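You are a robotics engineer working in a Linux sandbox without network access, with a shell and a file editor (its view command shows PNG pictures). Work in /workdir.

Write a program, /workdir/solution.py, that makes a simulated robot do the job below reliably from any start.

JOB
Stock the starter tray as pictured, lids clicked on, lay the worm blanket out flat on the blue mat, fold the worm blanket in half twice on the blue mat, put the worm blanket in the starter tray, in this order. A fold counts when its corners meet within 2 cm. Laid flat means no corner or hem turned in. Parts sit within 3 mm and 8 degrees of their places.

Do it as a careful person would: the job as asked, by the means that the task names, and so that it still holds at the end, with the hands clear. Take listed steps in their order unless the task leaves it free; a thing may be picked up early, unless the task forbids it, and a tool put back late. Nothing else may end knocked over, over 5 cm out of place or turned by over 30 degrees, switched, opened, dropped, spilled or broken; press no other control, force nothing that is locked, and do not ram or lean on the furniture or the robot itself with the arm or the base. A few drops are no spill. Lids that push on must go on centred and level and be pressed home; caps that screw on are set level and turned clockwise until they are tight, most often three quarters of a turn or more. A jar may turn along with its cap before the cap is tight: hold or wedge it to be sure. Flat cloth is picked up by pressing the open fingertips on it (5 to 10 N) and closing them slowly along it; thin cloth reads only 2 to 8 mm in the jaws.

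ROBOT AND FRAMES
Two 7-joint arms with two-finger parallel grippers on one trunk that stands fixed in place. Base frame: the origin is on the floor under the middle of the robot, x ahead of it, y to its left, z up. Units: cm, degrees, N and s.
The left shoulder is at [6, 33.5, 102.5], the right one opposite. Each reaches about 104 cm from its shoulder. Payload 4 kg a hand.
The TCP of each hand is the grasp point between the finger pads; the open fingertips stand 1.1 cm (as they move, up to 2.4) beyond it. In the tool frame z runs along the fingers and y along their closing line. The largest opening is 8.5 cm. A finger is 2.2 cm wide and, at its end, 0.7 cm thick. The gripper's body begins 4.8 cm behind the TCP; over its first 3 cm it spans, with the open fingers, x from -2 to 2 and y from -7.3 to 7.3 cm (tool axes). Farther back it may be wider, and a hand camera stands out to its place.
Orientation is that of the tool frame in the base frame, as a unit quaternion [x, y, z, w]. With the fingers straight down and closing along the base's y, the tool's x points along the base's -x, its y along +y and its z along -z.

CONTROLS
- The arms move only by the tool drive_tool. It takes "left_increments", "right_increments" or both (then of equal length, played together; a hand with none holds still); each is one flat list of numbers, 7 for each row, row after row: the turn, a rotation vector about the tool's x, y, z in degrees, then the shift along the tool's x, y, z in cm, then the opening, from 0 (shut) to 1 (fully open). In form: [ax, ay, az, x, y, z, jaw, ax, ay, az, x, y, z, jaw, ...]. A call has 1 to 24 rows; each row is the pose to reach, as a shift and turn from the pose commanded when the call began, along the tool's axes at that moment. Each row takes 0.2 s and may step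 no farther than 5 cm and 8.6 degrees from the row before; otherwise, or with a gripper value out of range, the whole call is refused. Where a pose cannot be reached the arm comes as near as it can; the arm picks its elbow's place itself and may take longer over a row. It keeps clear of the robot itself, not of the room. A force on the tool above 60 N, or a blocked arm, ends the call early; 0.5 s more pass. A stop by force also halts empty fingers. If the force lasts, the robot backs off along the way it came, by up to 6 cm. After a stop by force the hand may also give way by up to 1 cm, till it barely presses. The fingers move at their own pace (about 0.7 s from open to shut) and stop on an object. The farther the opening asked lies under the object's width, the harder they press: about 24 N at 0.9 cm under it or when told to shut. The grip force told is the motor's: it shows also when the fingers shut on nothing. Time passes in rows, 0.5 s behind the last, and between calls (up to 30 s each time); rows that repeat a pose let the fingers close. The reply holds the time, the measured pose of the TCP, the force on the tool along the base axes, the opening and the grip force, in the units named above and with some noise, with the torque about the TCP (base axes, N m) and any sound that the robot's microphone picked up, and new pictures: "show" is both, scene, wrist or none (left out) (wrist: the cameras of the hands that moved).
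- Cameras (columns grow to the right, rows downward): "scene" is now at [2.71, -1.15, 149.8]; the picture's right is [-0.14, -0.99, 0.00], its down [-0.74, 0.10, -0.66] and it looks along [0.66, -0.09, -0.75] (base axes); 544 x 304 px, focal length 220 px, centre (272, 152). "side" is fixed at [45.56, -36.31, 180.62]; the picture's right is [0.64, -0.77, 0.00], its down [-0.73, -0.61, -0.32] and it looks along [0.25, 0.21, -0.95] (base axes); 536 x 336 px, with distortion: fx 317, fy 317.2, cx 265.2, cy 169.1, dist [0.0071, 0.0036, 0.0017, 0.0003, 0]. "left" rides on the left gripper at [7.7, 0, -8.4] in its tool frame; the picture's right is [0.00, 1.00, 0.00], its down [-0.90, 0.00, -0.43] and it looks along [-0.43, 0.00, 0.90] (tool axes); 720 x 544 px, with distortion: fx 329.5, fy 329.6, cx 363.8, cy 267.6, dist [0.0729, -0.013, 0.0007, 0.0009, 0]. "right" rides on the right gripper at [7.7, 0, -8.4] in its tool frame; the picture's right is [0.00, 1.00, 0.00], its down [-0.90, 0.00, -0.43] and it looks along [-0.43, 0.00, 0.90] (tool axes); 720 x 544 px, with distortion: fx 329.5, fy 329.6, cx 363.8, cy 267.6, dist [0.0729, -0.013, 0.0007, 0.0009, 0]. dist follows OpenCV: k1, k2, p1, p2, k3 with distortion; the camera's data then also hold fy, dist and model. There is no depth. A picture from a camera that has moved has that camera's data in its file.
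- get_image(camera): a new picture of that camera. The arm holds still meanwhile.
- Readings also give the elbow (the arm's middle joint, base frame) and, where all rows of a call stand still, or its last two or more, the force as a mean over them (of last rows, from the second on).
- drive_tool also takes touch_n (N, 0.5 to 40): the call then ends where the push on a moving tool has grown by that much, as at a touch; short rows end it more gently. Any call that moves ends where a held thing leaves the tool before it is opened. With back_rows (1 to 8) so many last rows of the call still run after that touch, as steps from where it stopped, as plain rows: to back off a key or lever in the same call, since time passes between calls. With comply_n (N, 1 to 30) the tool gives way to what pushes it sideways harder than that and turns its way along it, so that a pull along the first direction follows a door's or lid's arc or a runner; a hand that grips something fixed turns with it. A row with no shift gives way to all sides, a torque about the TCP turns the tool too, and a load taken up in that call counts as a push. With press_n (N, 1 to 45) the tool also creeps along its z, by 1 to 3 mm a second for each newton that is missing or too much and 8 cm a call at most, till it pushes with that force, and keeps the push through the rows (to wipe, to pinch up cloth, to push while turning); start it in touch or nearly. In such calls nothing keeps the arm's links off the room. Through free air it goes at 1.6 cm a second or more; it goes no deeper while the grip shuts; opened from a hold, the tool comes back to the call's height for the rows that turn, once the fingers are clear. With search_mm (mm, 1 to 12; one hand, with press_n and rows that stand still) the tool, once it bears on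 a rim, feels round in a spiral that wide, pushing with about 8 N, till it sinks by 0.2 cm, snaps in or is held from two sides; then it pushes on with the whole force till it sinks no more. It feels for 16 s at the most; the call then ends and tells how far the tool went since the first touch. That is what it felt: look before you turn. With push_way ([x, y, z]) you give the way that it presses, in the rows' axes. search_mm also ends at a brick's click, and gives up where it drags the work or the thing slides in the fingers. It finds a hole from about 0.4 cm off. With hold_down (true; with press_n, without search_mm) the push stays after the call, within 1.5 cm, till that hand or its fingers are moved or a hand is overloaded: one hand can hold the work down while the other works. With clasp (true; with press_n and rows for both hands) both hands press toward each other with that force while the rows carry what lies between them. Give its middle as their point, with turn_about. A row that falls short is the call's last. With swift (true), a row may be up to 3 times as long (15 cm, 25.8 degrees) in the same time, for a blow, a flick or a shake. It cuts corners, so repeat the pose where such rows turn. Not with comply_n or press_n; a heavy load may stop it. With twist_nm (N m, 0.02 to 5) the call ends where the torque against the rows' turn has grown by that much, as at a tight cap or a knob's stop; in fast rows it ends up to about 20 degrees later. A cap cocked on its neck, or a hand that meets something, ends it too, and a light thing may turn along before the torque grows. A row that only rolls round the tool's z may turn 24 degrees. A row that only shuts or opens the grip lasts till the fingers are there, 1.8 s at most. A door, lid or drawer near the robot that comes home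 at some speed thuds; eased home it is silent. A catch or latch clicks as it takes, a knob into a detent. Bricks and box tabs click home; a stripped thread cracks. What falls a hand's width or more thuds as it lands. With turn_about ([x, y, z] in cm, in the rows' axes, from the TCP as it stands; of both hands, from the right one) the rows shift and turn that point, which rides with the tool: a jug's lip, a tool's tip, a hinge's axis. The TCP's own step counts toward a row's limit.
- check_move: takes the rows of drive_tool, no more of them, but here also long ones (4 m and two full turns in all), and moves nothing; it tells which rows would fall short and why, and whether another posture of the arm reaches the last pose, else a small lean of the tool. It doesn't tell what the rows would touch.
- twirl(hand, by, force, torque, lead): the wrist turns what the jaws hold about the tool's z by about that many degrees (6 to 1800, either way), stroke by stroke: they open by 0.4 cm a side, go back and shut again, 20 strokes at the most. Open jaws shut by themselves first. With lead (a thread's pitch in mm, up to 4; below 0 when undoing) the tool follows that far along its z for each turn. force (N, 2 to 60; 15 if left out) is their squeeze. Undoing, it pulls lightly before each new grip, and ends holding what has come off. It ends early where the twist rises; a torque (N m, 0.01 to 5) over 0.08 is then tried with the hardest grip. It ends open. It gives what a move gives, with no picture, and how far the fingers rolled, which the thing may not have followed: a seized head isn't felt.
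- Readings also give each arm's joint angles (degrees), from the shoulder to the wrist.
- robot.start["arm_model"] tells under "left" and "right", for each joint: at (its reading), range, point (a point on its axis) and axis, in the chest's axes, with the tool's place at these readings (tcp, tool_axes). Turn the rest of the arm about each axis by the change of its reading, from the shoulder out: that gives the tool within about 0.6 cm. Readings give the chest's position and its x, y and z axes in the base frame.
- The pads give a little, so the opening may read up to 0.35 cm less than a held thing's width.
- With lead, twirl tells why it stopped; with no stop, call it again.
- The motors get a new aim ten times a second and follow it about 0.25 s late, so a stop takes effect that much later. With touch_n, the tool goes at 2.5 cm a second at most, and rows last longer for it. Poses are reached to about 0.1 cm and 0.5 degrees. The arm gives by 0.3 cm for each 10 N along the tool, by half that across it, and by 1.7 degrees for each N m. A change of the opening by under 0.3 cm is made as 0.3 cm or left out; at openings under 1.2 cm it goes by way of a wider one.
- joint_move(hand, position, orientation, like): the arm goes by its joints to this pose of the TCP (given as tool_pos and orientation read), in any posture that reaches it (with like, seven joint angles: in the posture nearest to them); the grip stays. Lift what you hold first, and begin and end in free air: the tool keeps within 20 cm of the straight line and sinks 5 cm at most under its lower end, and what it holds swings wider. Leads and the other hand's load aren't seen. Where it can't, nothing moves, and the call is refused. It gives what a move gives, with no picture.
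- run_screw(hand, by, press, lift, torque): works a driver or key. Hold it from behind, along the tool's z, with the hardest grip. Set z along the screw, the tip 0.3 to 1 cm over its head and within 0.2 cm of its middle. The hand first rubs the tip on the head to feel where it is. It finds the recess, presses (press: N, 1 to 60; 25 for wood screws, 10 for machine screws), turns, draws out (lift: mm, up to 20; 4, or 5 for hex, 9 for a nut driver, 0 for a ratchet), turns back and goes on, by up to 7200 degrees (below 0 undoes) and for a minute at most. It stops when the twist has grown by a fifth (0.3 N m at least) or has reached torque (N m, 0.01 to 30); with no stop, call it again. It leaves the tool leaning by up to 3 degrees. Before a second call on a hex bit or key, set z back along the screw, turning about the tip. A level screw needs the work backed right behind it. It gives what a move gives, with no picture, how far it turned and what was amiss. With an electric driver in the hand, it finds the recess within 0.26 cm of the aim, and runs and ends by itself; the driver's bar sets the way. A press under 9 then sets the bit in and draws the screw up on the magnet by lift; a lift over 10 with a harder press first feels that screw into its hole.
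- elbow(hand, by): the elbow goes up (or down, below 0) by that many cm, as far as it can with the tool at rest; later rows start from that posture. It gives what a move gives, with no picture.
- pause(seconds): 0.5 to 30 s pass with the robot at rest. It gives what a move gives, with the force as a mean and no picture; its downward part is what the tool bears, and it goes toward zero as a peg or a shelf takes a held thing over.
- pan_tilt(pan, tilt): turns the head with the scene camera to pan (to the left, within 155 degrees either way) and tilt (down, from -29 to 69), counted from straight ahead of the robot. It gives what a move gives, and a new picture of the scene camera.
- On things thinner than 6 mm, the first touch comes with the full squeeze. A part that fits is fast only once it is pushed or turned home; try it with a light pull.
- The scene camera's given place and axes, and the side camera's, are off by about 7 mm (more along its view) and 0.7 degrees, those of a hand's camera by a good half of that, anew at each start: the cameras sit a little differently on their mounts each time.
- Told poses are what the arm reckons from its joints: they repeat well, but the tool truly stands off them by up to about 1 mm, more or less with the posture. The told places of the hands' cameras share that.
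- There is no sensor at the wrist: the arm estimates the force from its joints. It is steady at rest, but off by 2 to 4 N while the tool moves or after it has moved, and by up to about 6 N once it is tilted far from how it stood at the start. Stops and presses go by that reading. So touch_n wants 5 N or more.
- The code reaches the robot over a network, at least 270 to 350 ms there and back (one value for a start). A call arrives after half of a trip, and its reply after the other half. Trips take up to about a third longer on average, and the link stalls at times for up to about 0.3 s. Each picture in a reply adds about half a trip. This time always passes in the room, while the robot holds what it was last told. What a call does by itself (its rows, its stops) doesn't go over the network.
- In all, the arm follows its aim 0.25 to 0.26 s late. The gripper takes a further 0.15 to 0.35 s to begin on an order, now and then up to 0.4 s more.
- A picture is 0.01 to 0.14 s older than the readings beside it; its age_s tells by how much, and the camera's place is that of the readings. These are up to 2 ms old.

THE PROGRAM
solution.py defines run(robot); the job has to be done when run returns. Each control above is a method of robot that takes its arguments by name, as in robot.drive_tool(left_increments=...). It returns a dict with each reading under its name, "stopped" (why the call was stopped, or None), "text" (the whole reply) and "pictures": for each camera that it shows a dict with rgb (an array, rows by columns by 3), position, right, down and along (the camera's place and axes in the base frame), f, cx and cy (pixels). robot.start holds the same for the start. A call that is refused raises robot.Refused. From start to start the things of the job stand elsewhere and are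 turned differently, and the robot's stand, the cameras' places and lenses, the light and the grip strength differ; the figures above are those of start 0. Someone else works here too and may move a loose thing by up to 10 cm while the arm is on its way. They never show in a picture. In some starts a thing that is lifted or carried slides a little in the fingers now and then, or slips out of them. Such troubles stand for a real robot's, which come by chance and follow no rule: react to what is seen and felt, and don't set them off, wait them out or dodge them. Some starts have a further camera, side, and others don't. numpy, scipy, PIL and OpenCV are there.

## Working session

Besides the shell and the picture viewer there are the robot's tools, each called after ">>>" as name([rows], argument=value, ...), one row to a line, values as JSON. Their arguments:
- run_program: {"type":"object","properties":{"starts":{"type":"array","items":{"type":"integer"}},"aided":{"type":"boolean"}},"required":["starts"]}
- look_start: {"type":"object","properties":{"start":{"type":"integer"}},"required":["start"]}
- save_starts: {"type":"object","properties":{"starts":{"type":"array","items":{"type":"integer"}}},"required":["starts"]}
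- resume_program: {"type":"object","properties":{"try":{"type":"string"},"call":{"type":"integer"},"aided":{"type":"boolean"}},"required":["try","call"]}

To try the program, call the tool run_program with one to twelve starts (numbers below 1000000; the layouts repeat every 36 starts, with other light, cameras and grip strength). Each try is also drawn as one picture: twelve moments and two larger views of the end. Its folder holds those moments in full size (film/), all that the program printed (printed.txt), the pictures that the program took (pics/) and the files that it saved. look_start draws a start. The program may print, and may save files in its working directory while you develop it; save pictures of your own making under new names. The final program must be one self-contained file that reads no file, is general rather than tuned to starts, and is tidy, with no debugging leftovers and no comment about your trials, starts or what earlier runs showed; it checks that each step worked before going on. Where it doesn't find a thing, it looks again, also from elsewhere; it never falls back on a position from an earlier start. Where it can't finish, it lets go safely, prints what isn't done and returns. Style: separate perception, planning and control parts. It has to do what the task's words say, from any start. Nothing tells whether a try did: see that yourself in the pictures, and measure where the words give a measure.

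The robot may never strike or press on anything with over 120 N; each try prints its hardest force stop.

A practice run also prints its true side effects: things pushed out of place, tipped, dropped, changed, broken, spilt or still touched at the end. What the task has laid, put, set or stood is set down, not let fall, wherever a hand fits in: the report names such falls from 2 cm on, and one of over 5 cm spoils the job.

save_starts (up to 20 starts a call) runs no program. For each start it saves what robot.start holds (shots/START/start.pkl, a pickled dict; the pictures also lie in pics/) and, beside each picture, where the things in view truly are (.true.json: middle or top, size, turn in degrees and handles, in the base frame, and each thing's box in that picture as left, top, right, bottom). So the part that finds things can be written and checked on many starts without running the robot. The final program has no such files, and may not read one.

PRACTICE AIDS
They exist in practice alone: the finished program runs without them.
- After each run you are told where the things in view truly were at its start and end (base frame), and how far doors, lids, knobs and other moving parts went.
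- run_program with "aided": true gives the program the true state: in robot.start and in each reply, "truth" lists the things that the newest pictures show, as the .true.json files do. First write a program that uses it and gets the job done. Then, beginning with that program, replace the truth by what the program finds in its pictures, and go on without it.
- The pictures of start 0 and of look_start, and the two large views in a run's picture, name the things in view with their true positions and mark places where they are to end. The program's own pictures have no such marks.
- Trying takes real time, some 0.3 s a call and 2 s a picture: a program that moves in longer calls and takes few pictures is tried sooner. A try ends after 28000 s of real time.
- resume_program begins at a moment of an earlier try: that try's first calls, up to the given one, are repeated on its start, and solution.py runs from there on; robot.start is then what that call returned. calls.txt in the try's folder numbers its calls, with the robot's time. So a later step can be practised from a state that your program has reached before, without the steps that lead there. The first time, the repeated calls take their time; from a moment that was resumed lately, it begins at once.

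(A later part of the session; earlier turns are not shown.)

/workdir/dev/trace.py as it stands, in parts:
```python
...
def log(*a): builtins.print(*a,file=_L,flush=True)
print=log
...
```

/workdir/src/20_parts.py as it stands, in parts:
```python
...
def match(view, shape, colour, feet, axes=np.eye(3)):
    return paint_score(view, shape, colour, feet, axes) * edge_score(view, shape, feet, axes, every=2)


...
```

View /workdir/v/a.png

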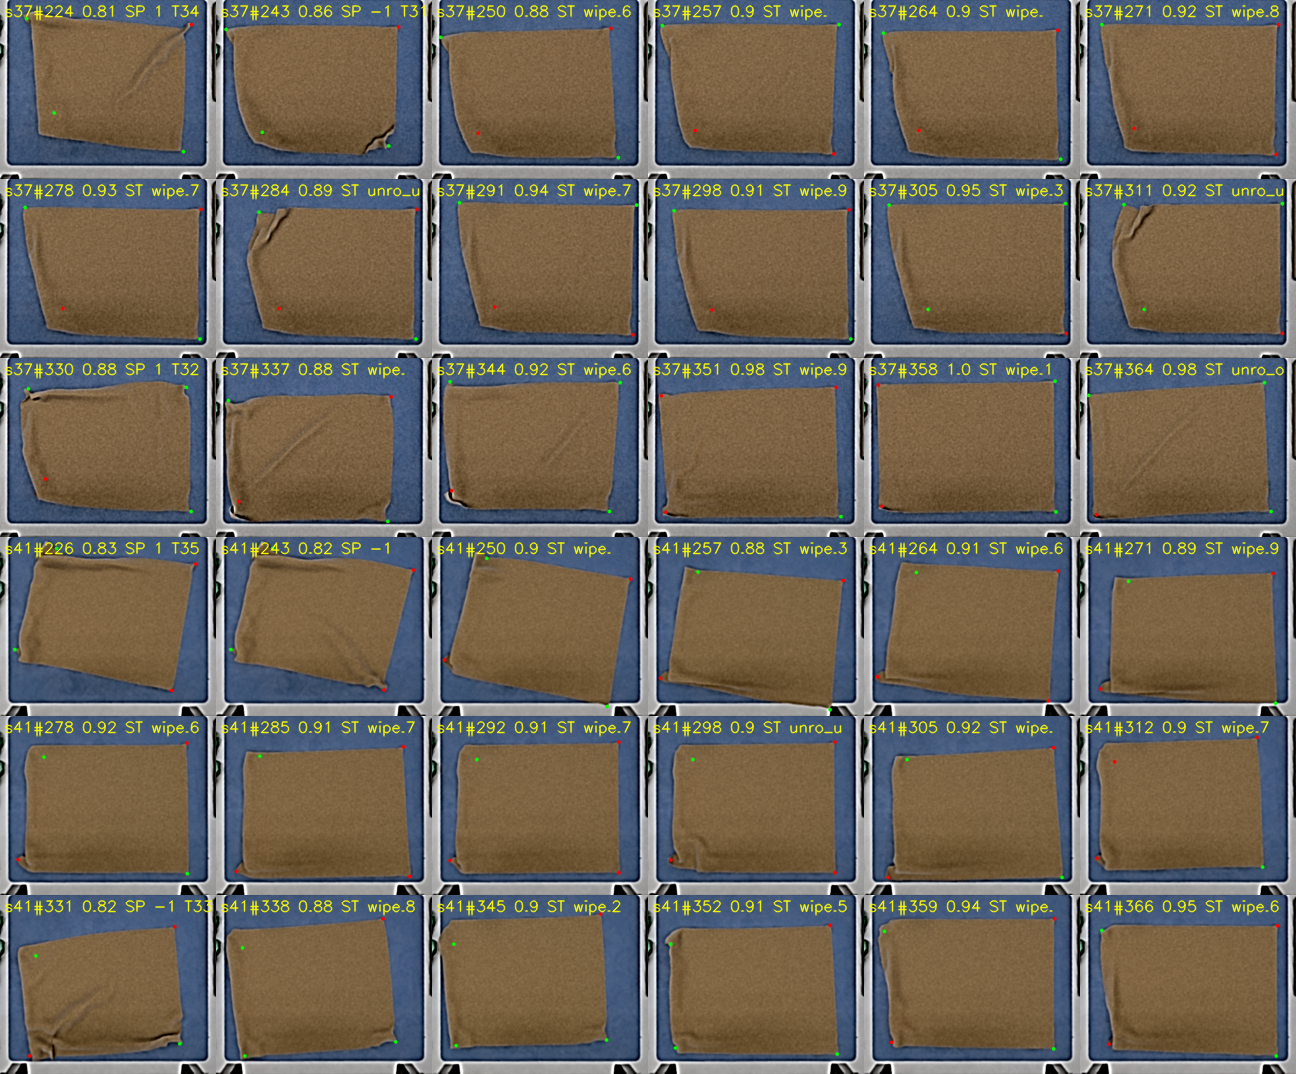

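```bash
cd /workdir; for s in 36 37 38 39 40 41 42 43 44 45 46 47; do echo == $s; grep -E "^@ (OPEN_UP|aim|held|TAIL|PACK|FOLD|SPREAD)|^trouble" runs/030_start$s/log.txt | awk '/@ OPEN_UP/{n=0;on=1;printf "\n  %s ",$3;next} on&&/@ aim/&&n==0{printf "%s %s op%s ",$3,$4,$NF;n=1;next} on&&/@ held/&&n==1{gsub(/\[[^]]*\]/,"");printf "%s %s ",$4,$6;n=2;next} on&&n>=1&&/TAIL|trouble/{ if(/TAIL/){match($0,/length [0-9.]+/);printf "%s",substr($0,RSTART,RLENGTH)} else printf "%s",substr($0,10,30); on=0}' | tr '\n' '|'; echo; done
```

```text
== 36
|  t291 l tip opop4.6 w0.25 w8.48 length 37.7|  t384 l tip opop4.6 w0.25 w8.51 length 43.9|  t1145 r middle opop5.0 w8.51 w0.59 the blanket's lowest point was|  t1230 l tip opop4.6 w0.76 w8.51 the blanket's lowest point was|  t1321 l tip opop4.6 w0.64 w8.51 the blanket's lowest point was|  t1408 r middle opop5.0 
== 37
|  t288 l tip opop4.6 w0.65 w8.53 length 36.8|  t1048 r middle opop5.0 w8.53 w0.75 the blanket's lowest point was|  t1136 r middle opop5.0 w8.53 w0.68 the blanket's lowest point was|  t1225 l tip opop4.6 w0.37 w8.53 the blanket's lowest point was|  t1316 l tip opop4.6 w0.31 w8.53 the blanket's lowest point was|  t1410 r middle opop5.0 w8.53 w0.61 the blanket's lowest point was
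== 38
|  t315 l tip opop4.6 w0.45 w8.52 length 33.2|  t558 l tip opop4.6 w0.33 w8.52 length 32.5|  t1231 r middle opop5.0 w8.52 w0.69 the blanket's lowest point was|  t1320 l tip opop4.6 w0.6 w8.49 
== 39
|  t266 l tip opop4.6 w0.4 w8.51 length 36.5|  t1182 r middle opop5.0 w8.48 w0.79 length 39.3|  t1396 r middle opop5.0 w8.48 w0.23 length 35.7
== 40
|  t323 l tip opop4.6 w0.53 w8.51 length 40.4|  t719 l tip opop4.6 w0.23 w8.51 length 34.7|  t1391 l middle opop5.0 w0.34 w8.51 length 25.2
== 41
|  t326 l tip opop4.6 w0.33 w8.48 length 37.5|  t1231 r middle opop5.0 w8.51 w0.26 the blanket's lowest point was|  t1320 r middle opop5.0 w8.51 w0.79 the blanket's lowest point was|  t1410 l tip opop4.6 w0.36 w8.48 the blanket's lowest point was|  t1502 l tip opop4.6 w0.59 w8.51 the blanket's lowest point was
== 42
|  t291 l tip opop4.6 w0.29 w8.53 length 41.9|  t770 r middle opop5.0 w8.53 w0.43 the blanket's lowest point was|  t863 l tip opop4.6 w0.79 w8.53 the blanket's lowest point was|  t954 r middle opop5.0 w8.53 w0.65 the blanket's lowest point was|  t1041 l tip opop4.6 w0.36 w8.53 the blanket's lowest point was|  t1127 l tip opop4.6 w0.65 w8.53 the blanket's lowest point was|  t1218 r middle opop5.0 w8.53 w0.4 the blanket's lowest point was
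== 43
|  t896 l tip opop4.6 w0.32 w8.52 length 32.0|  t1298 r middle opop5.0 w8.52 w0.24 length 26.2|  t1525 r middle opop5.0 w8.47 w0.32 the blanket's lowest point was
== 44
|  t341 l tip opop4.6 w0.24 w8.52 length 40.9|  t873 r middle opop5.0 w8.52 w0.65 the blanket's lowest point was|  t963 r middle opop5.0 w8.52 w0.53 the blanket's lowest point was|  t1060 l tip opop4.6 w0.65 w8.52 length 22.0|  t1196 l tip opop4.6 w0.31 w8.52 length 48.0
== 45
|  t285 l tip opop4.6 w0.28 w8.53 length 38.3|  t690 r middle opop5.0 w8.53 w0.92 length 44.6|  t1273 l tip opop4.6 w0.52 w8.48 length 24.2
== 46
|  t295 l tip opop4.6 w0.39 w8.48 length 26.4|  t466 l tip opop4.6 w0.25 w8.48 length 44.0|  t550 r middle opop5.0 w8.48 w0.28 length 26.3|  t1103 r middle opop5.0 w8.51 w0.64 the blanket's lowest point was|  t1196 l tip opop4.6 w0.95 w8.51 the blanket's lowest point was|  t1282 r middle opop5.0 w8.51 w0.56 the blanket's lowest point was|  t1369 l tip opop4.6 w0.45 w8.48 length 35.8
== 47
|  t299 l tip opop4.6 w0.31 w8.53 the blanket's lowest point was|  t384 l tip opop4.6 w0.31 w8.53 length 40.1|  t848 r middle opop5.0 w8.53 w0.37 the blanket's lowest point was|  t948 l tip opop4.6 w0.37 w8.53 length 31.5|  t1193 l tip opop4.6 w0.47 w8.53 length 33.5
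```

```bash
cd /workdir; python - <<'E'
import re,numpy as np
for s in range(36,48):
    L=open(f'/workdir/runs/030_start{s}/log.txt').read().split('\n'); out=None
    for l in L:
        if l.startswith('@ SPREAD'): out=[str(s),'b'+l.split()[-1]]
        if out is None: continue
        if l.startswith('@ aim'): out.append(' '.join(re.findall(r'd-?[\d.]+',l)))
        if l.startswith('TRUE pinched'):
            c=np.array(eval(re.match(r'TRUE \w+ (\[.*\]) open',l).group(1)))
            out.append('bite '+' '.join('%.1f'%np.linalg.norm(c[:,:2]-t[:2],axis=1).min() for t in toes))
        if l.startswith('@ held'):
            toes=[np.array([float(x) for x in m.split()]) for m in re.findall(r'\[(.*?)\]',l)]; out.append(' '.join(re.findall(r'w[\d.]+',l)))
        if l.startswith('@ taut'): out.append('T'+l.split()[2])
        if l.startswith('trouble') and 'stopped in row' not in l: out.append(l[9:40])
        if l.startswith('@ SEEN'):
            m=re.search(r'cover (\S+) len (\[.*?\])',l); t=re.search(r'tin (\[.*?\])',l)
            print(' '.join(out),'->',m.group(1),m.group(2),'tin',t and t.group(1)); out=None
E
```

```text
36 b1 d2.8 d1.9 w0.28 w0.17 bite 1.5 1.1 T31.6 -> 0.776 [24.8, 30.3, 26.9, 31.1] tin [-0.1, 3.0, -0.5, -1.0]
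36 b-1 d-0.2 d-0.2 w0.17 w0.17 bite 6.0 0.1 T31.8 -> 0.835 [27.4, 29.3, 26.2, 34.6] tin [0.4, 2.4, -0.4, -0.2]
36 b1 d1.9 d1.9 w0.2 w0.28 bite 1.5 1.2 T31.4 -> 0.842 [25.4, 31.8, 27.4, 33.1] tin [-0.2, 2.8, -0.4, -0.4]
36 b-1 d-0.2 d-0.2 w0.25 w0.17 bite 4.3 1.2 T33.5 -> 0.899 [26.3, 34.5, 25.8, 37.2] tin [-0.4, 1.1, -0.4, -0.2]
37 b1 d2.8 d1.9 w0.31 w0.24 bite 2.3 1.2 T34.2 -> 0.819 [25.9, 30.6, 26.7, 33.2] tin [0.3, 3.3, -0.6, -0.4]
37 b-1 d-0.2 d-0.2 w0.17 w0.2 bite 5.9 1.1 T31.6 -> 0.871 [27.1, 31.6, 27.4, 36.4] tin [-0.3, 2.5, -0.6, -0.4]
37 b1 d1.9 d1.9 w0.24 w0.27 bite 2.1 0.9 T32.8 -> 0.880 [23.3, 34.3, 28.5, 36.6] tin [-0.4, 2.8, -0.5, -0.4]
38 b1 d2.8 d1.9 w0.33 w0.27 bite 2.7 0.9 T31.4 -> 0.681 [17.5, 35.2, 29.2, 31.0] tin None
38 b-1 d-0.2 d-0.2 w0.36 w0.21 bite 1.0 1.3 T35.7 -> 0.942 [26.7, 35.8, 27.2, 36.4] tin [0.1, -0.7, -0.4, -0.2]
39 b1 d-0.2 d1.9 w0.13 w0.16 bite 2.4 1.0 T35.7 -> 0.875 [28.2, 34.0, 24.4, 33.3] tin [-0.4, -0.6, -0.4, -1.0]
39 b-1 d-0.2 d-0.2 the blanket is not where it was -> 0.875 [28.1, 34.3, 24.5, 33.1] tin [-0.4, -0.6, -0.5, -0.9]
39 b-1 d-0.2 d-0.2 w0.2 w0.16 bite 1.7 1.2 T35.6 -> 0.953 [26.8, 35.2, 27.3, 37.1] tin [0.1, -0.4, -0.2, -0.2]
39 b1 d1.9 d1.9 w0.29 w0.29 bite 1.8 1.3 T33.5 -> 0.954 [26.8, 37.1, 26.7, 35.7] tin [-0.4, -0.4, -0.1, -0.3]
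40 b1 d-0.2 d3.2 w0.19 w0.27 bite 1.4 2.9 T32.7 -> 0.780 [26.3, 31.2, 25.2, 33.7] tin [0.1, 0.1, -0.5, -0.3]
40 b-1 d-0.2 d-0.2 w0.19 w0.23 bite 3.5 0.1 T35.7 -> 0.837 [29.1, 33.0, 24.7, 33.1] tin [1.2, 0.4, -0.4, -0.4]
40 b1 d1.9 d1.9 w0.42 w0.19 bite 1.5 0.9 -> 0.629 [27.2, 38.1, 16.3, 34.8] tin None
40 b1 d3.2 d2.8 w0.27 w0.23 bite 2.8 2.1 T31.4 -> 0.854 [28.5, 36.0, 23.4, 35.0] tin [0.1, -0.3, -0.1, 0.3]
40 b1 d3.2 d1.9 w0.46 w0.42 bite 1.7 2.2 T32.3 -> 0.834 [26.6, 36.9, 23.1, 33.7] tin [0.5, -0.2, -0.1, -0.2]
40 b1 d1.9 d1.9 the fingers did not catch the b -> 0.961 [26.3, 37.5, 26.9, 36.0] tin [0.0, -0.6, -0.3, 0.7]
40 b1 d1.9 d3.2 w0.23 w0.53 bite 1.9 2.5 T32.7 -> 0.914 [26.7, 36.8, 24.6, 35.9] tin [-0.2, -0.5, -0.3, 0.2]
41 b1 d-0.2 d1.9 w0.13 w0.2 bite 5.1 1.0 T35.7 -> 0.834 [24.9, 34.1, 27.1, 32.9] tin [-0.3, -0.5, -0.2, -0.3]
41 b-1 d-0.2 d-0.2 the fingers did not catch the b -> 0.820 [25.6, 32.6, 26.3, 33.7] tin [-0.3, -0.5, -0.2, -0.3]
41 b-1 d2.8 d-0.2 w0.36 w0.17 bite 1.8 1.0 T33.9 -> 0.814 [25.4, 32.6, 25.7, 33.6] tin [2.2, -0.4, -0.2, -0.3]
41 b1 d1.9 d1.9 w0.17 w0.23 bite 0.1 1.2 T35.3 -> 0.960 [26.0, 37.0, 27.7, 36.5] tin [0.1, 0.1, -0.2, -0.2]
42 b1 d2.8 d1.9 w0.32 w0.22 bite 1.2 1.9 T31.8 -> 0.781 [24.5, 34.5, 24.1, 32.7] tin [-0.2, 0.2, -0.4, -0.8]
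42 b-1 d-0.2 d-0.2 w0.14 w0.22 bite 2.5 0.8 T35.8 -> 0.799 [25.9, 32.3, 25.4, 37.5] tin [-0.1, 0.3, -0.5, -0.4]
43 b1 d2.8 d1.9 w0.79 w0.2 bite 2.1 1.1 T35.6 -> 0.932 [25.0, 37.3, 27.1, 35.5] tin [0.1, -0.4, -0.3, 0.0]
44 b1 d2.8 d1.9 w0.29 w0.19 bite 2.1 1.2 T32.7 -> 0.816 [24.1, 37.5, 26.5, 31.9] tin [-0.3, -0.2, -0.6, -0.9]
44 b-1 d-0.2 d-0.2 w0.12 w0.19 bite 2.2 1.3 T35.8 -> 0.862 [27.6, 33.5, 22.7, 37.6] tin [-0.3, -0.5, -0.1, -0.2]
44 b1 d1.9 d2.8 w0.19 w0.31 bite 0.9 2.4 T33.3 -> 0.888 [27.2, 36.1, 25.3, 33.9] tin [-0.4, -0.3, 0.0, -0.1]
45 b1 d1.9 d-0.2 w0.16 w0.2 bite 1.1 0.3 T35.8 -> 0.936 [28.5, 37.0, 25.4, 34.9] tin [-0.9, -0.5, -0.4, 0.5]
45 b1 d2.8 d1.9 w0.32 w0.2 bite 2.1 0.1 T32.9 -> 0.896 [24.2, 37.1, 28.8, 34.2] tin [-0.3, 0.1, -0.4, 1.1]
45 b-1 d-0.2 d-0.2 w0.12 w0.8 bite 1.7 1.1 T35.9 -> 0.905 [27.1, 34.4, 25.7, 37.3] tin [-0.0, -0.4, -0.2, 0.5]
45 b1 d-0.2 d1.9 w0.28 w0.16 bite 0.4 0.6 T35.9 -> 0.917 [25.1, 37.3, 28.8, 34.6] tin [-0.3, -0.0, -0.3, 0.4]
45 b-1 d-0.2 d-0.2 w0.12 w0.2 bite 1.7 1.1 T35.7 -> 0.885 [26.8, 33.4, 28.1, 37.5] tin [-0.0, -0.5, -0.3, 0.1]
46 b1 d1.9 d2.8 w0.2 w0.25 bite 1.1 2.3 T32.8 -> 0.805 [26.1, 34.3, 22.1, 35.1] tin [-0.5, -0.4, 0.8, -0.0]
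46 b-1 d-0.2 d-0.2 w0.2 w0.2 bite 1.1 2.5 T35.8 -> 0.892 [25.8, 33.8, 26.1, 37.0] tin [-0.5, -0.4, 0.1, -0.1]
47 b1 d-0.2 d1.9 w0.15 w0.12 bite 1.4 0.5 T35.8 -> 0.840 [24.9, 37.3, 26.5, 33.5] tin [-0.6, -0.9, 1.3, -0.3]
47 b1 d1.9 d1.9 w0.25 w0.25 bite 2.2 1.2 T31.5 -> 0.857 [23.9, 37.5, 28.7, 32.7] tin [-0.6, -0.8, 1.1, 0.1]
47 b-1 d-0.2 d2.8 w0.12 w0.19 bite 2.5 2.1 -> 0.442 [14.1, 27.4, 22.7, 34.0] tin None
```

```bash
cd /workdir; wc -l src/*.py; cat /tmp/ed.py
```

```text
   72 src/00_head.py
   86 src/10_camera.py
  204 src/20_parts.py
  344 src/30_cloth.py
   97 src/40_plan.py
  318 src/45_plan_cloth.py
  131 src/50_control.py
  234 src/60_stock.py
  406 src/70_blanket.py
   18 src/90_run.py
 1910 total
def sub(f,a,b,n=1):
    f='/workdir/'+f; s=open(f).read(); assert s.count(a)>=1,(f,a); open(f,'w').write(s.replace(a,b,n))
def between(f,a,b,new):
    f='/workdir/'+f; s=open(f).read(); i=s.index(a); j=s.index(b,i) if b else len(s); open(f,'w').write(s[:i]+new+s[j:])
C='src/30_cloth.py';P='src/45_plan_cloth.py';B='src/70_blanket.py';K='src/50_control.py';S='src/60_stock.py'
```

```bash
cd /workdir; cat src/00_head.py src/10_camera.py src/30_cloth.py
```

```text
"""Stock the starter tray, then lay out, fold twice and pack the worm blanket.

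Parts of this file: geometry, perception (pictures in, places out), planning (places in,
poses out), control (poses in, robot calls out) and the job's steps.
Units are cm, degrees and N; places are in the robot's base frame.
"""
from dataclasses import dataclass, replace
from itertools import combinations, permutations, product

import cv2
import numpy as np
from scipy.ndimage import binary_fill_holes, distance_transform_edt, map_coordinates
from scipy.optimize import least_squares
from scipy.spatial import ConvexHull
from scipy.spatial.transform import Rotation

# ======================================================================== geometry

UP = np.array([0.0, 0.0, 1.0])
HANDS = ("left", "right")
SIDE = {"left": 1, "right": -1}
OTHER = {"left": "right", "right": "left"}


def unit(v):
    v = np.asarray(v, float)
    return v / np.maximum(np.linalg.norm(v, axis=-1, keepdims=True), 1e-9)


def dist(a, b):
    return np.linalg.norm(np.asarray(a, float) - np.asarray(b, float), axis=-1)


def heading(v):
    return np.degrees(np.arctan2(v[1], v[0]))


def way(angle):
    return np.array([np.cos(np.radians(angle)), np.sin(np.radians(angle))])


def wrap(angle, period=360):
    return (angle + period / 2) % period - period / 2


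def square(v):
    """v turned a quarter to the left."""
    return np.array([-v[1], v[0]])


def cross2(a, b):
    return a[..., 0] * b[..., 1] - a[..., 1] * b[..., 0]


def xyz(p, z):
    """The point, or the points, p at height z."""
    p = np.asarray(p, float)
    return np.concatenate([p[..., :2], np.full(p.shape[:-1] + (1,), z, float)], axis=-1)


def turn(axis, angle):
    return Rotation.from_rotvec(np.radians(angle) * unit(axis)).as_matrix()


def ramp(x, low, high):
    """0 at low, 1 at high, linear in between."""
    return np.clip((x - low) / (high - low), 0, 1)


def grid(xs, ys):
    return np.stack(np.meshgrid(xs, ys, indexing="ij"), axis=-1)

# ======================================================================== perception: pictures

# Hue window and least saturation of each paint, in a picture balanced on the white table.
PAINTS = {"red": (-18, 16, 0.40), "yellow": (39, 70, 0.48), "green": (95, 170, 0.25),
          "blue": (195, 235, 0.25), "brown": (5, 36, 0.38)}


class View:
    """One picture with the camera that took it."""

    def __init__(self, picture, mount=None, cast=None):
        self.raw = np.asarray(picture["rgb"], np.float32)
        self.told_place = np.array(picture["position"], float)
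        self.told_axes = np.array([picture[k] for k in ("right", "down", "along")], float).T
        self.focal = np.array([picture["f"], picture.get("fy", picture["f"])])
        self.centre = np.array([picture["cx"], picture["cy"]])
        self.lens = np.array(picture.get("dist", np.zeros(5)), float)
        self.remount(np.zeros(6) if mount is None else mount)
        unclipped = self.raw[self.raw.max(axis=2) < 252]
        least = unclipped.min(axis=1)
        low, high = np.percentile(least, [94, 99])
        white = np.median(unclipped[(least >= low) & (least <= high)], axis=0)
        self.cast = white / white.mean() if cast is None else cast
        self.rgb = cv2.GaussianBlur(self.raw / (self.cast * white.mean()).astype(np.float32), (0, 0), 0.7)
        self.hsv = cv2.cvtColor(self.rgb, cv2.COLOR_RGB2HSV)
        self.grey = np.log(self.rgb.mean(axis=-1) + 0.01)
        self._paints = {}

    def remount(self, mount):
        """Apply the camera's true seat: a shift (cm) and a turn (degrees) in its own axes."""
        self.place = self.told_place + self.told_axes @ mount[:3]
        self.axes = self.told_axes @ Rotation.from_rotvec(np.radians(mount[3:])).as_matrix()

    def project(self, points):
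        q = (np.asarray(points, float) - self.place) @ self.axes
        depth = np.maximum(q[..., 2], 0.1)
        x, y = q[..., 0] / depth, q[..., 1] / depth
        r = np.minimum(x * x + y * y, 3)
        k1, k2, p1, p2, k3 = self.lens
        gain = 1 + r * (k1 + r * (k2 + r * k3))
        bent = np.stack([x * gain + 2 * p1 * x * y + p2 * (r + 2 * x * x),
                         y * gain + p1 * (r + 2 * y * y) + 2 * p2 * x * y], axis=-1)
        return bent * self.focal + self.centre

    def sample(self, image, uv):
        """The image at the pixel places uv; zero outside the picture."""
        at = [uv[..., 1], uv[..., 0]]
        if image.ndim == 2:
            return map_coordinates(image, at, order=1)
        return np.stack([map_coordinates(image[..., k], at, order=1) for k in range(3)], axis=-1)

    def shows(self, uv, margin=3):
        size = np.array(self.raw.shape[1::-1])
        return ((uv >= margin) & (uv < size - margin)).all(axis=-1)

    def paint(self, name):
        """How much each pixel looks like that paint, from 0 to 1."""
        if name not in self._paints:
            hue, saturation, value = np.moveaxis(self.hsv, -1, 0)
            if name == "white":
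                like = ramp(saturation, 0.36, 0.22)
            else:
                low, high, least = PAINTS[name]
                off = np.abs(wrap(hue - (low + high) / 2)) - (high - low) / 2
                like = ramp(off, 3, -3) * ramp(saturation, least - 0.06, least + 0.06) * ramp(value, 0.06, 0.12)
            self._paints[name] = like.astype(np.float32)
        return self._paints[name]

    def contrast(self, uv, normal, reach=1.2):
        """Colour difference across the pixel places uv, along their normals."""
        a, b = (np.sqrt(self.sample(self.rgb, uv + s * reach * normal) + 0.02) for s in (1, -1))
        return dist(a, b) * self.shows(uv)

    def edges(self, uv, normal, span):
        """The sharpest colour step within span pixels of each place; also its strength."""
        steps = np.arange(-span, span + 0.01, 0.2)
        line = uv[:, None] + normal[:, None] * steps[:, None]
        a, b = (self.sample(self.rgb, line + s * 0.7 * normal[:, None]) for s in (1, -1))
        slope = dist(a, b)
        peak = np.zeros_like(slope, bool)
        peak[:, 1:-1] = (slope[:, 1:-1] >= slope[:, :-2]) & (slope[:, 1:-1] > slope[:, 2:])
        merit = slope * peak * np.exp(-0.5 * (steps / (0.6 * span)) ** 2)
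        best = merit.argmax(axis=1)
        rows = np.arange(len(uv))
        return line[rows, best], (slope * peak)[rows, best] * self.shows(uv, span + 2)

# ======================================================================== perception: mat and blanket

CELL = 0.1                  # of the charts, which show the table from straight above
MAT_THICK = 0.2
LONG, SHORT = 37.2, 27.2    # the blanket's hems
FLAT, HALVED, QUARTERED = (SHORT, LONG), (27.3, 18.5), (13.9, 18.5)     # its depth and width, step by step


@dataclass
class Mat:
    centre: np.ndarray
    half: np.ndarray        # half its depth and half its width
    angle: float
    z: float

    @property
    def axes(self):
        return np.array([way(self.angle), square(way(self.angle))])

    def at(self, ahead, left):
        return self.centre + np.array([ahead, left]) @ self.axes

    def local(self, p):
        """How far ahead of the middle and to the left of it p lies."""
        return (p[..., :2] - self.centre) @ self.axes.T

    def margin(self, p):
        """How far inside the mat's border p lies."""
        return (self.half - np.abs(self.local(p))).min(axis=-1)

    def border(self):
        """Points along the straight parts of the border, and the outward ways there."""
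        runs = np.linspace(-0.88, 0.88, 30)
        sides = [(s, t, s, 0) for s in (1, -1) for t in runs] + [(t, s, 0, s) for s in (1, -1) for t in runs]
        sides = np.array(sides)
        return xyz(self.centre + (sides[:, :2] * self.half) @ self.axes, self.z), xyz(sides[:, 2:] @ self.axes, 0)


def chart_places(low, high):
    return grid(np.arange(low[0], high[0], CELL), np.arange(low[1], high[1], CELL))


def patches(mask, places, thinnest=3):
    """Outlines of the patches of a chart, the largest first; thinnest is in cells."""
    mask = cv2.morphologyEx(mask.astype(np.uint8), cv2.MORPH_OPEN, np.ones((thinnest, thinnest)))
    contours = sorted(cv2.findContours(mask, cv2.RETR_EXTERNAL, cv2.CHAIN_APPROX_NONE)[0], key=cv2.contourArea)
    return [places[c[:, 0, 1], c[:, 0, 0]] for c in reversed(contours)]


def area(polygon):
    """Positive for a polygon that runs counterclockwise."""
    return cross2(polygon, np.roll(polygon, -1, axis=0)).sum() / 2


def find_mat(view, z, region):
    places = chart_places(region[::2], region[1::2])
    blue = view.sample(view.paint("blue"), view.project(xyz(places, z))) > 0.5
    large = [patch for patch in patches(blue, places) if abs(area(patch)) > 60]
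    if not large:
        return None
    centre, size, angle = cv2.minAreaRect(np.concatenate(large).astype(np.float32))
    if min(size) < SHORT or max(size) < LONG:
        return None
    size = size if abs(wrap(angle, 180)) <= 45 else size[::-1]
    return Mat(np.array(centre), np.array(size) / 2, wrap(angle, 90), z)


def seat_on_mat(mat, seated, unseated):
    """From the mat's border as a seated camera and another one see it: the exact mat, and the other's seat."""
    def unpack(x):
        for view in unseated:
            view.remount(x[:6])
        return Mat(x[6:8], x[8:10], x[10], mat.z)

    def marks_of(view, points, outward, span):
        uv = view.project(points)
        normals = unit(view.project(points + 0.1 * outward) - uv)
        pixels, strength = view.edges(uv, normals, span)
        inside, outside = (pixels + s * 3 * normals for s in (-1, 1))
        good = ((strength > 0.04) & (view.sample(view.paint("blue"), inside) > 0.5)
                & (view.sample(view.paint("white"), outside) > 0.5) & (view.sample(view.hsv[..., 2], outside) > 0.45))
        return view, good, pixels[good], normals[good]

    def residuals(x):
        points = unpack(x).border()[0]
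        return np.concatenate([((view.project(points[good]) - pixels) * normals).sum(axis=-1)
                               for view, good, pixels, normals in marks] + [2 * x[:6]])

    x = np.r_[np.zeros(6), mat.centre, mat.half, mat.angle]
    for span in (12, 4):
        marks = [marks_of(view, *unpack(x).border(), span) for view in seated + unseated]
        fit = least_squares(residuals, x, loss="soft_l1", f_scale=0.5)
        x = fit.x
    if min(good.sum() for _, good, _, _ in marks) < 25 or np.median(np.abs(fit.fun)) > 0.6:
        return None
    return unpack(x), x[:6]


def warmth(view, places, z):
    """How much redder than blue the picture is at these places; greenish things count as cold."""
    red, green, blue = np.moveaxis(view.sample(view.rgb, view.project(xyz(places, z))) + 0.01, -1, 0)
    return cv2.GaussianBlur(np.log(red / blue), (0, 0), 0.8) * (red > 0.98 * green)


class BlanketFinder:
    """Finds the blanket by its warm colour. The tray is of a like colour and is looked into apart."""

    def __init__(self, mat, rings):
        self.mat = mat
        self.rings = rings

    def chart(self, view, places):
        """At which of the places the blanket lies; the blue mat allows a lower threshold."""
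        z = self.mat.z + 0.3
        foot = tray_corners(self.rings)
        rim = xyz(foot, z + TRAY_WALL) - view.place
        hidden = ConvexHull(np.concatenate([foot, (view.place + rim * (z - view.place[2]) / rim[:, 2:])[:, :2]]))
        clear = (places @ hidden.equations[:, :2].T + hidden.equations[:, 2] > 0.5).any(axis=-1)
        return clear & (warmth(view, places, z) > np.where(self.mat.margin(places) > 0.3, 0.14, 0.3))

    def outline(self, view):
        """The outline on and about the mat, or None."""
        mat = self.mat
        places = chart_places(mat.centre - mat.half - (3, 12), mat.centre + mat.half + (3, 8))
        found = patches(self.chart(view, places), places)
        return Outline(found[0], view, mat.z + 0.3) if found and abs(area(found[0])) > 40 else None

    def packet(self, view):
        """The outline in the tray's big bay, or None."""
        middle, along, inward = tray_frame(self.rings)
        places = middle + chart_places((-9.8, 4.0), (9.8, 28.8)) @ [along, inward]
        warm = np.clip(200 * warmth(view, places, self.mat.z + 0.8), 0, 255).astype(np.uint8)
        mask = cv2.threshold(warm, 0, 1, cv2.THRESH_OTSU)[1] > 0
        found = patches(binary_fill_holes(mask), places, 15)
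        distinct = found and not mask.all() and np.median(warm[mask]) - np.median(warm[~mask]) > 45
        return Outline(found[0], view, self.mat.z + 0.8) if distinct and abs(area(found[0])) > 60 else None

    def edge(self, view, place, inward):
        """Where the edge near place really is, looking along inward; None if there is none."""
        depths = np.arange(2.5, -2.5, -0.02)
        lines = place + grid(depths, np.linspace(-1, 1, 21)) @ [inward, square(inward)]
        end = int(np.median(self.chart(view, lines).argmin(axis=0)))
        return place + depths[end] * inward if end else None

    def tip(self, view, place, inward):
        """The outermost point near place, or else the edge there; None if there is neither."""
        places = chart_places(place - 4, place + 4)
        for ring in patches(self.chart(view, places), places)[:1]:
            out = (place - ring) @ inward - 0.25 * np.abs(cross2(ring - place, inward))
            tip = ring[out > out.max() - 0.2].mean(axis=0) - 0.1 * inward
            if dist(tip, place) < 2.2:
                return tip
        return self.edge(view, place, inward)

    def corner(self, view, place, inward, sideways):
        """Where the two edges near place really meet, looking along inward and sideways; None if they don't."""
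        first, second = self.edge(view, place + 2.2 * sideways, inward), self.edge(view, place + 2 * inward, sideways)
        if first is None or second is None:
            return None
        return place + (first - place) @ inward * inward + (second - place) @ sideways * sideways

    def breadth(self, view, place, inward):
        """From end to end along the edge at place, a little inside it."""
        runs = np.arange(5, 17, CELL)
        lines = [place + grid(np.arange(2.5, 4, CELL), side * runs) @ [inward, square(inward)] for side in (1, -1)]
        return sum(runs[np.argmin(self.chart(view, line).mean(axis=0) > 0.5)] for line in lines)


@dataclass
class Corner:
    place: np.ndarray
    inward: np.ndarray      # halfway between its two edges
    flaw: float             # 0 for a sharp right angle with straight edges
    index: int              # along the outline


class Outline:
    """The blanket from above, as a view shows it at height z: points running counterclockwise, one CELL apart."""

    def __init__(self, contour, view, z):
        self.view, self.z = view, z
        ring = cv2.approxPolyDP(contour.astype(np.float32), 0.9 * CELL, True)[:, 0].astype(float)
        ring = ring if area(ring) > 0 else ring[::-1]
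        ring = np.concatenate([ring, ring[:1]])
        run = np.r_[0, np.cumsum(dist(ring[1:], ring[:-1]))]
        steps = np.arange(0, run[-1], CELL)
        self.points = np.stack([np.interp(steps, run, ring[:, k]) for k in (0, 1)], axis=-1)
        self.centre = self.points.mean(axis=0)
        self.cover = area(self.points) / (LONG * SHORT)
        self._origin = self.points.min(axis=0) - 1
        cells = np.round((self.points - self._origin) / CELL).astype(np.int32)
        filled = cv2.fillPoly(np.zeros(cells.max(axis=0) + 10, np.uint8), [cells[:, ::-1].copy()], 1)
        self._depths = CELL * (distance_transform_edt(filled) - distance_transform_edt(1 - filled) - 0.5)

    def stretch(self, start, stop):
        """The points from one index to another, counterclockwise."""
        count = len(self.points)
        return self.points[np.arange(start, start + (stop - start) % count + 1) % count]

    def corner(self, index):
        place = self.points[index]
        edges, feet, wobble = [], [], 0
        for part in (self.stretch(index + 8, index + 55), self.stretch(index - 55, index - 8)):
            foot = part.mean(axis=0)
            edge = np.linalg.svd(part - foot, full_matrices=False)[2][0]
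            edges.append(edge * np.sign(edge @ (foot - place)))
            feet.append(foot)
            wobble = max(wobble, np.abs(cross2(part - foot, edge)).max())
        inward = unit(square(edges[0]) - square(edges[1]) + edges[0] + edges[1])
        blunt = max(cross2(edges[0], place - feet[0]), 0) + max(cross2(place - feet[1], edges[1]), 0)
        angle = (heading(edges[1]) - heading(edges[0])) % 360
        return Corner(place, inward, abs(angle - 90) / 15 + wobble / 0.25 + blunt / 0.3, index)

    def corners(self):
        """All that sticks out at less than 130 degrees, in order along the outline."""
        back, on = (np.roll(self.points, k, axis=0) - self.points for k in (25, -25))
        angles = np.degrees(np.arctan2(cross2(on, back), (on * back).sum(axis=-1))) % 360
        kept = []
        for index in np.argsort(angles):
            if angles[index] < 130 and all(dist(self.points[index], self.points[k]) > 3 for k in kept):
                kept.append(index)
        return [self.corner(index) for index in sorted(kept)]

    def outermost(self, angle):
        return self.corner((self.points @ way(angle)).argmax())

    def ends(self):
        """The two points that lie farthest apart, the left one first."""
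        hull = ConvexHull(self.points).vertices
        pair = max(combinations(hull, 2), key=lambda pair: dist(*self.points[list(pair)]))
        ends = [replace(self.corner(index), inward=unit(self.centre - self.points[index])) for index in pair]
        return sorted(ends, key=lambda end: -end.place[1])

    def depth(self, places):
        """How far inside the outline the places lie."""
        cells = ((places - self._origin) / CELL).reshape(-1, 2)
        return map_coordinates(self._depths, cells.T, order=1, mode="nearest").reshape(np.shape(places)[:-1])

    def inside(self):
        """Places well inside the outline."""
        places = chart_places(self.points.min(axis=0), self.points.max(axis=0))[::15, ::15].reshape(-1, 2)
        return places[self.depth(places) > 1.5]

    def shade(self, places):
        return self.view.sample(self.view.grey, self.view.project(xyz(places, self.z)))

    def shade_lines(self, band, border):
        """For each line along a band of places: how much darker it is than either neighbour, on the blanket."""
        shade, inside = self.shade(band), self.depth(band[:, 3:-3]) > border
        return np.array([((beside - shade[:, 3:-3]) * inside).mean(axis=0) for beside in (shade[:, :-6], shade[:, 6:])])

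    def shadowed(self, place):
        """Whether something that is turned over casts a shadow on the blanket near place."""
        places = chart_places(place - 1.8, place + 1.8)
        shade = self.shade(places)[self.depth(places) > 0.2]
        return np.percentile(shade, 1) < np.median(shade) - 0.2

    def setback(self, corner, along, inward):
        """How far inside a corner the upper layer's hem passes, by the shadow that it casts along a side."""
        depths = np.arange(-1, 4.5, 0.08)
        band = grid(np.arange(1, 9, CELL), depths)
        bands = [corner + band @ [along + slope * inward, inward] for slope in np.arange(-0.16, 0.17, 0.02)]
        inner = np.array([self.shade_lines(band, 0.6).mean(axis=0) for band in bands])
        outer = np.array([self.shade_lines(band, 0.22).min(axis=0) for band in bands])
        darkness, grain = np.maximum(inner, outer).max(axis=0), np.median(np.abs(inner[:, len(depths) // 2:]))
        self.dbg=(darkness.max(),grain)
        return max(depths[3 + darkness.argmax()] + 0.25, 0) if darkness.max() > 0.008 + 3 * grain else 0.0

    def seam(self, peak, toward):
        """How sharp a line runs over the blanket, some way from a corner and about toward another."""
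        band = grid(np.arange(9, 18, CELL), np.arange(-2.2, 2.2, 0.08))
        return max(np.abs(self.shade_lines(peak + band @ [along, square(along)], 0.65).mean(axis=0)).max()
                   for along in way(heading(toward - peak) + np.arange(-20, 20.1, 1.0)).T)

    def long_chords(self):
        return [(a, b) for a, b in permutations(self.corners(), 2) if LONG - 8 < dist(a.place, b.place) < LONG + 2]

    def outer_hems(self):
        """Long hems along the outline, as (corner, corner, doubt)."""
        return [(a, b, self.bulge(a, b)) for a, b in self.long_chords() if self.bulge(a, b) < 4.5]

    def upper_hems(self):
        """Of the blanket doubled along its diagonal: long hems that run over it, in the same form."""
        seams = [(a, b, self.seam(a.place, b.place)) for a, b in self.long_chords() if a.place[0] > b.place[0] + 7]
        return [(a, b, 0.3 / seam) for a, b, seam in seams if seam > 0.012]

    def bulge(self, a, b):
        """How far the outline strays from the straight line between two corners."""
        return np.abs(cross2(self.stretch(a.index, b.index) - a.place, unit(b.place - a.place))).max()


def straight_part(points, facing):
    """The line along which most of a side runs, as (outward way, its reach that way); dents count little."""
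    ways = way(facing + np.arange(-15, 15.1, 0.25)).T
    reaches = ways @ points[::3].T
    lines = np.percentile(reaches, np.arange(35, 100, 5), axis=1)
    off = reaches - lines[..., None]
    cost = np.where(off > 0, np.minimum(off, 1.5), np.minimum(-off, 0.35)).sum(axis=-1)
    best = np.unravel_index(cost.argmin(), cost.shape)
    return ways[best[1]], lines[best]


class Sheet:
    """An outline taken as a rectangle that lies about square to the robot.

    Corners count counterclockwise from the far left one, and so do the sides that begin at them.
    """

    def __init__(self, outline):
        self.outline = outline
        self.angle = wrap(cv2.minAreaRect(outline.points.astype(np.float32))[2], 90)
        self.corners = [replace(outline.outermost(angle), inward=-way(angle))
                        for angle in self.angle + np.arange(45, 360, 90)]
        self.places = np.array([corner.place for corner in self.corners])
        self.sides = [outline.stretch(self.corners[k].index, self.corners[(k + 1) % 4].index) for k in range(4)]
        lines = [straight_part(side, self.angle + 90 * k + 90) for k, side in enumerate(self.sides)]
        self.outward = np.array([outward for outward, _ in lines])
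        self.frame = np.array([np.linalg.solve(self.outward[[k - 1, k]], [lines[k - 1][1], lines[k][1]])
                               for k in range(4)])
        self.left, self.near, self.right, self.far = (self.frame + np.roll(self.frame, -1, axis=0)) / 2

    def lengths(self):
        return dist(self.frame, np.roll(self.frame, -1, axis=0))

    def notches(self):
        """Where the outline falls short of the frame: (place on the outline, way from the frame to there)."""
        points = self.outline.points
        nearest = points[dist(points[:, None], self.frame).argmin(axis=0)]
        notches = [(place, (place - corner) * (self.outline.depth(corner) < 0))
                   for place, corner in zip(nearest, self.frame)]
        for side, corner, outward in zip(self.sides, self.frame, self.outward):
            middle = side[min(25, len(side) // 2):max(len(side) - 25, len(side) // 2 + 1)]
            place = middle[(middle @ outward).argmin()]
            notches.append((place, min((place - corner) @ outward, 0) * outward))
        return notches

    def slack(self, size):
        """By how much the frame differs from a rectangle of that depth and width."""
        return max(*np.abs(self.lengths() - np.tile(size, 2)), np.ptp(dist(self.frame[:2], self.frame[2:])) / 2)

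    def misfit(self, size):
        """By how much the outline does."""
        return max(self.slack(size), *(np.abs((side - corner) @ outward).max()
                                       for side, corner, outward in zip(self.sides, self.frame, self.outward)))
```

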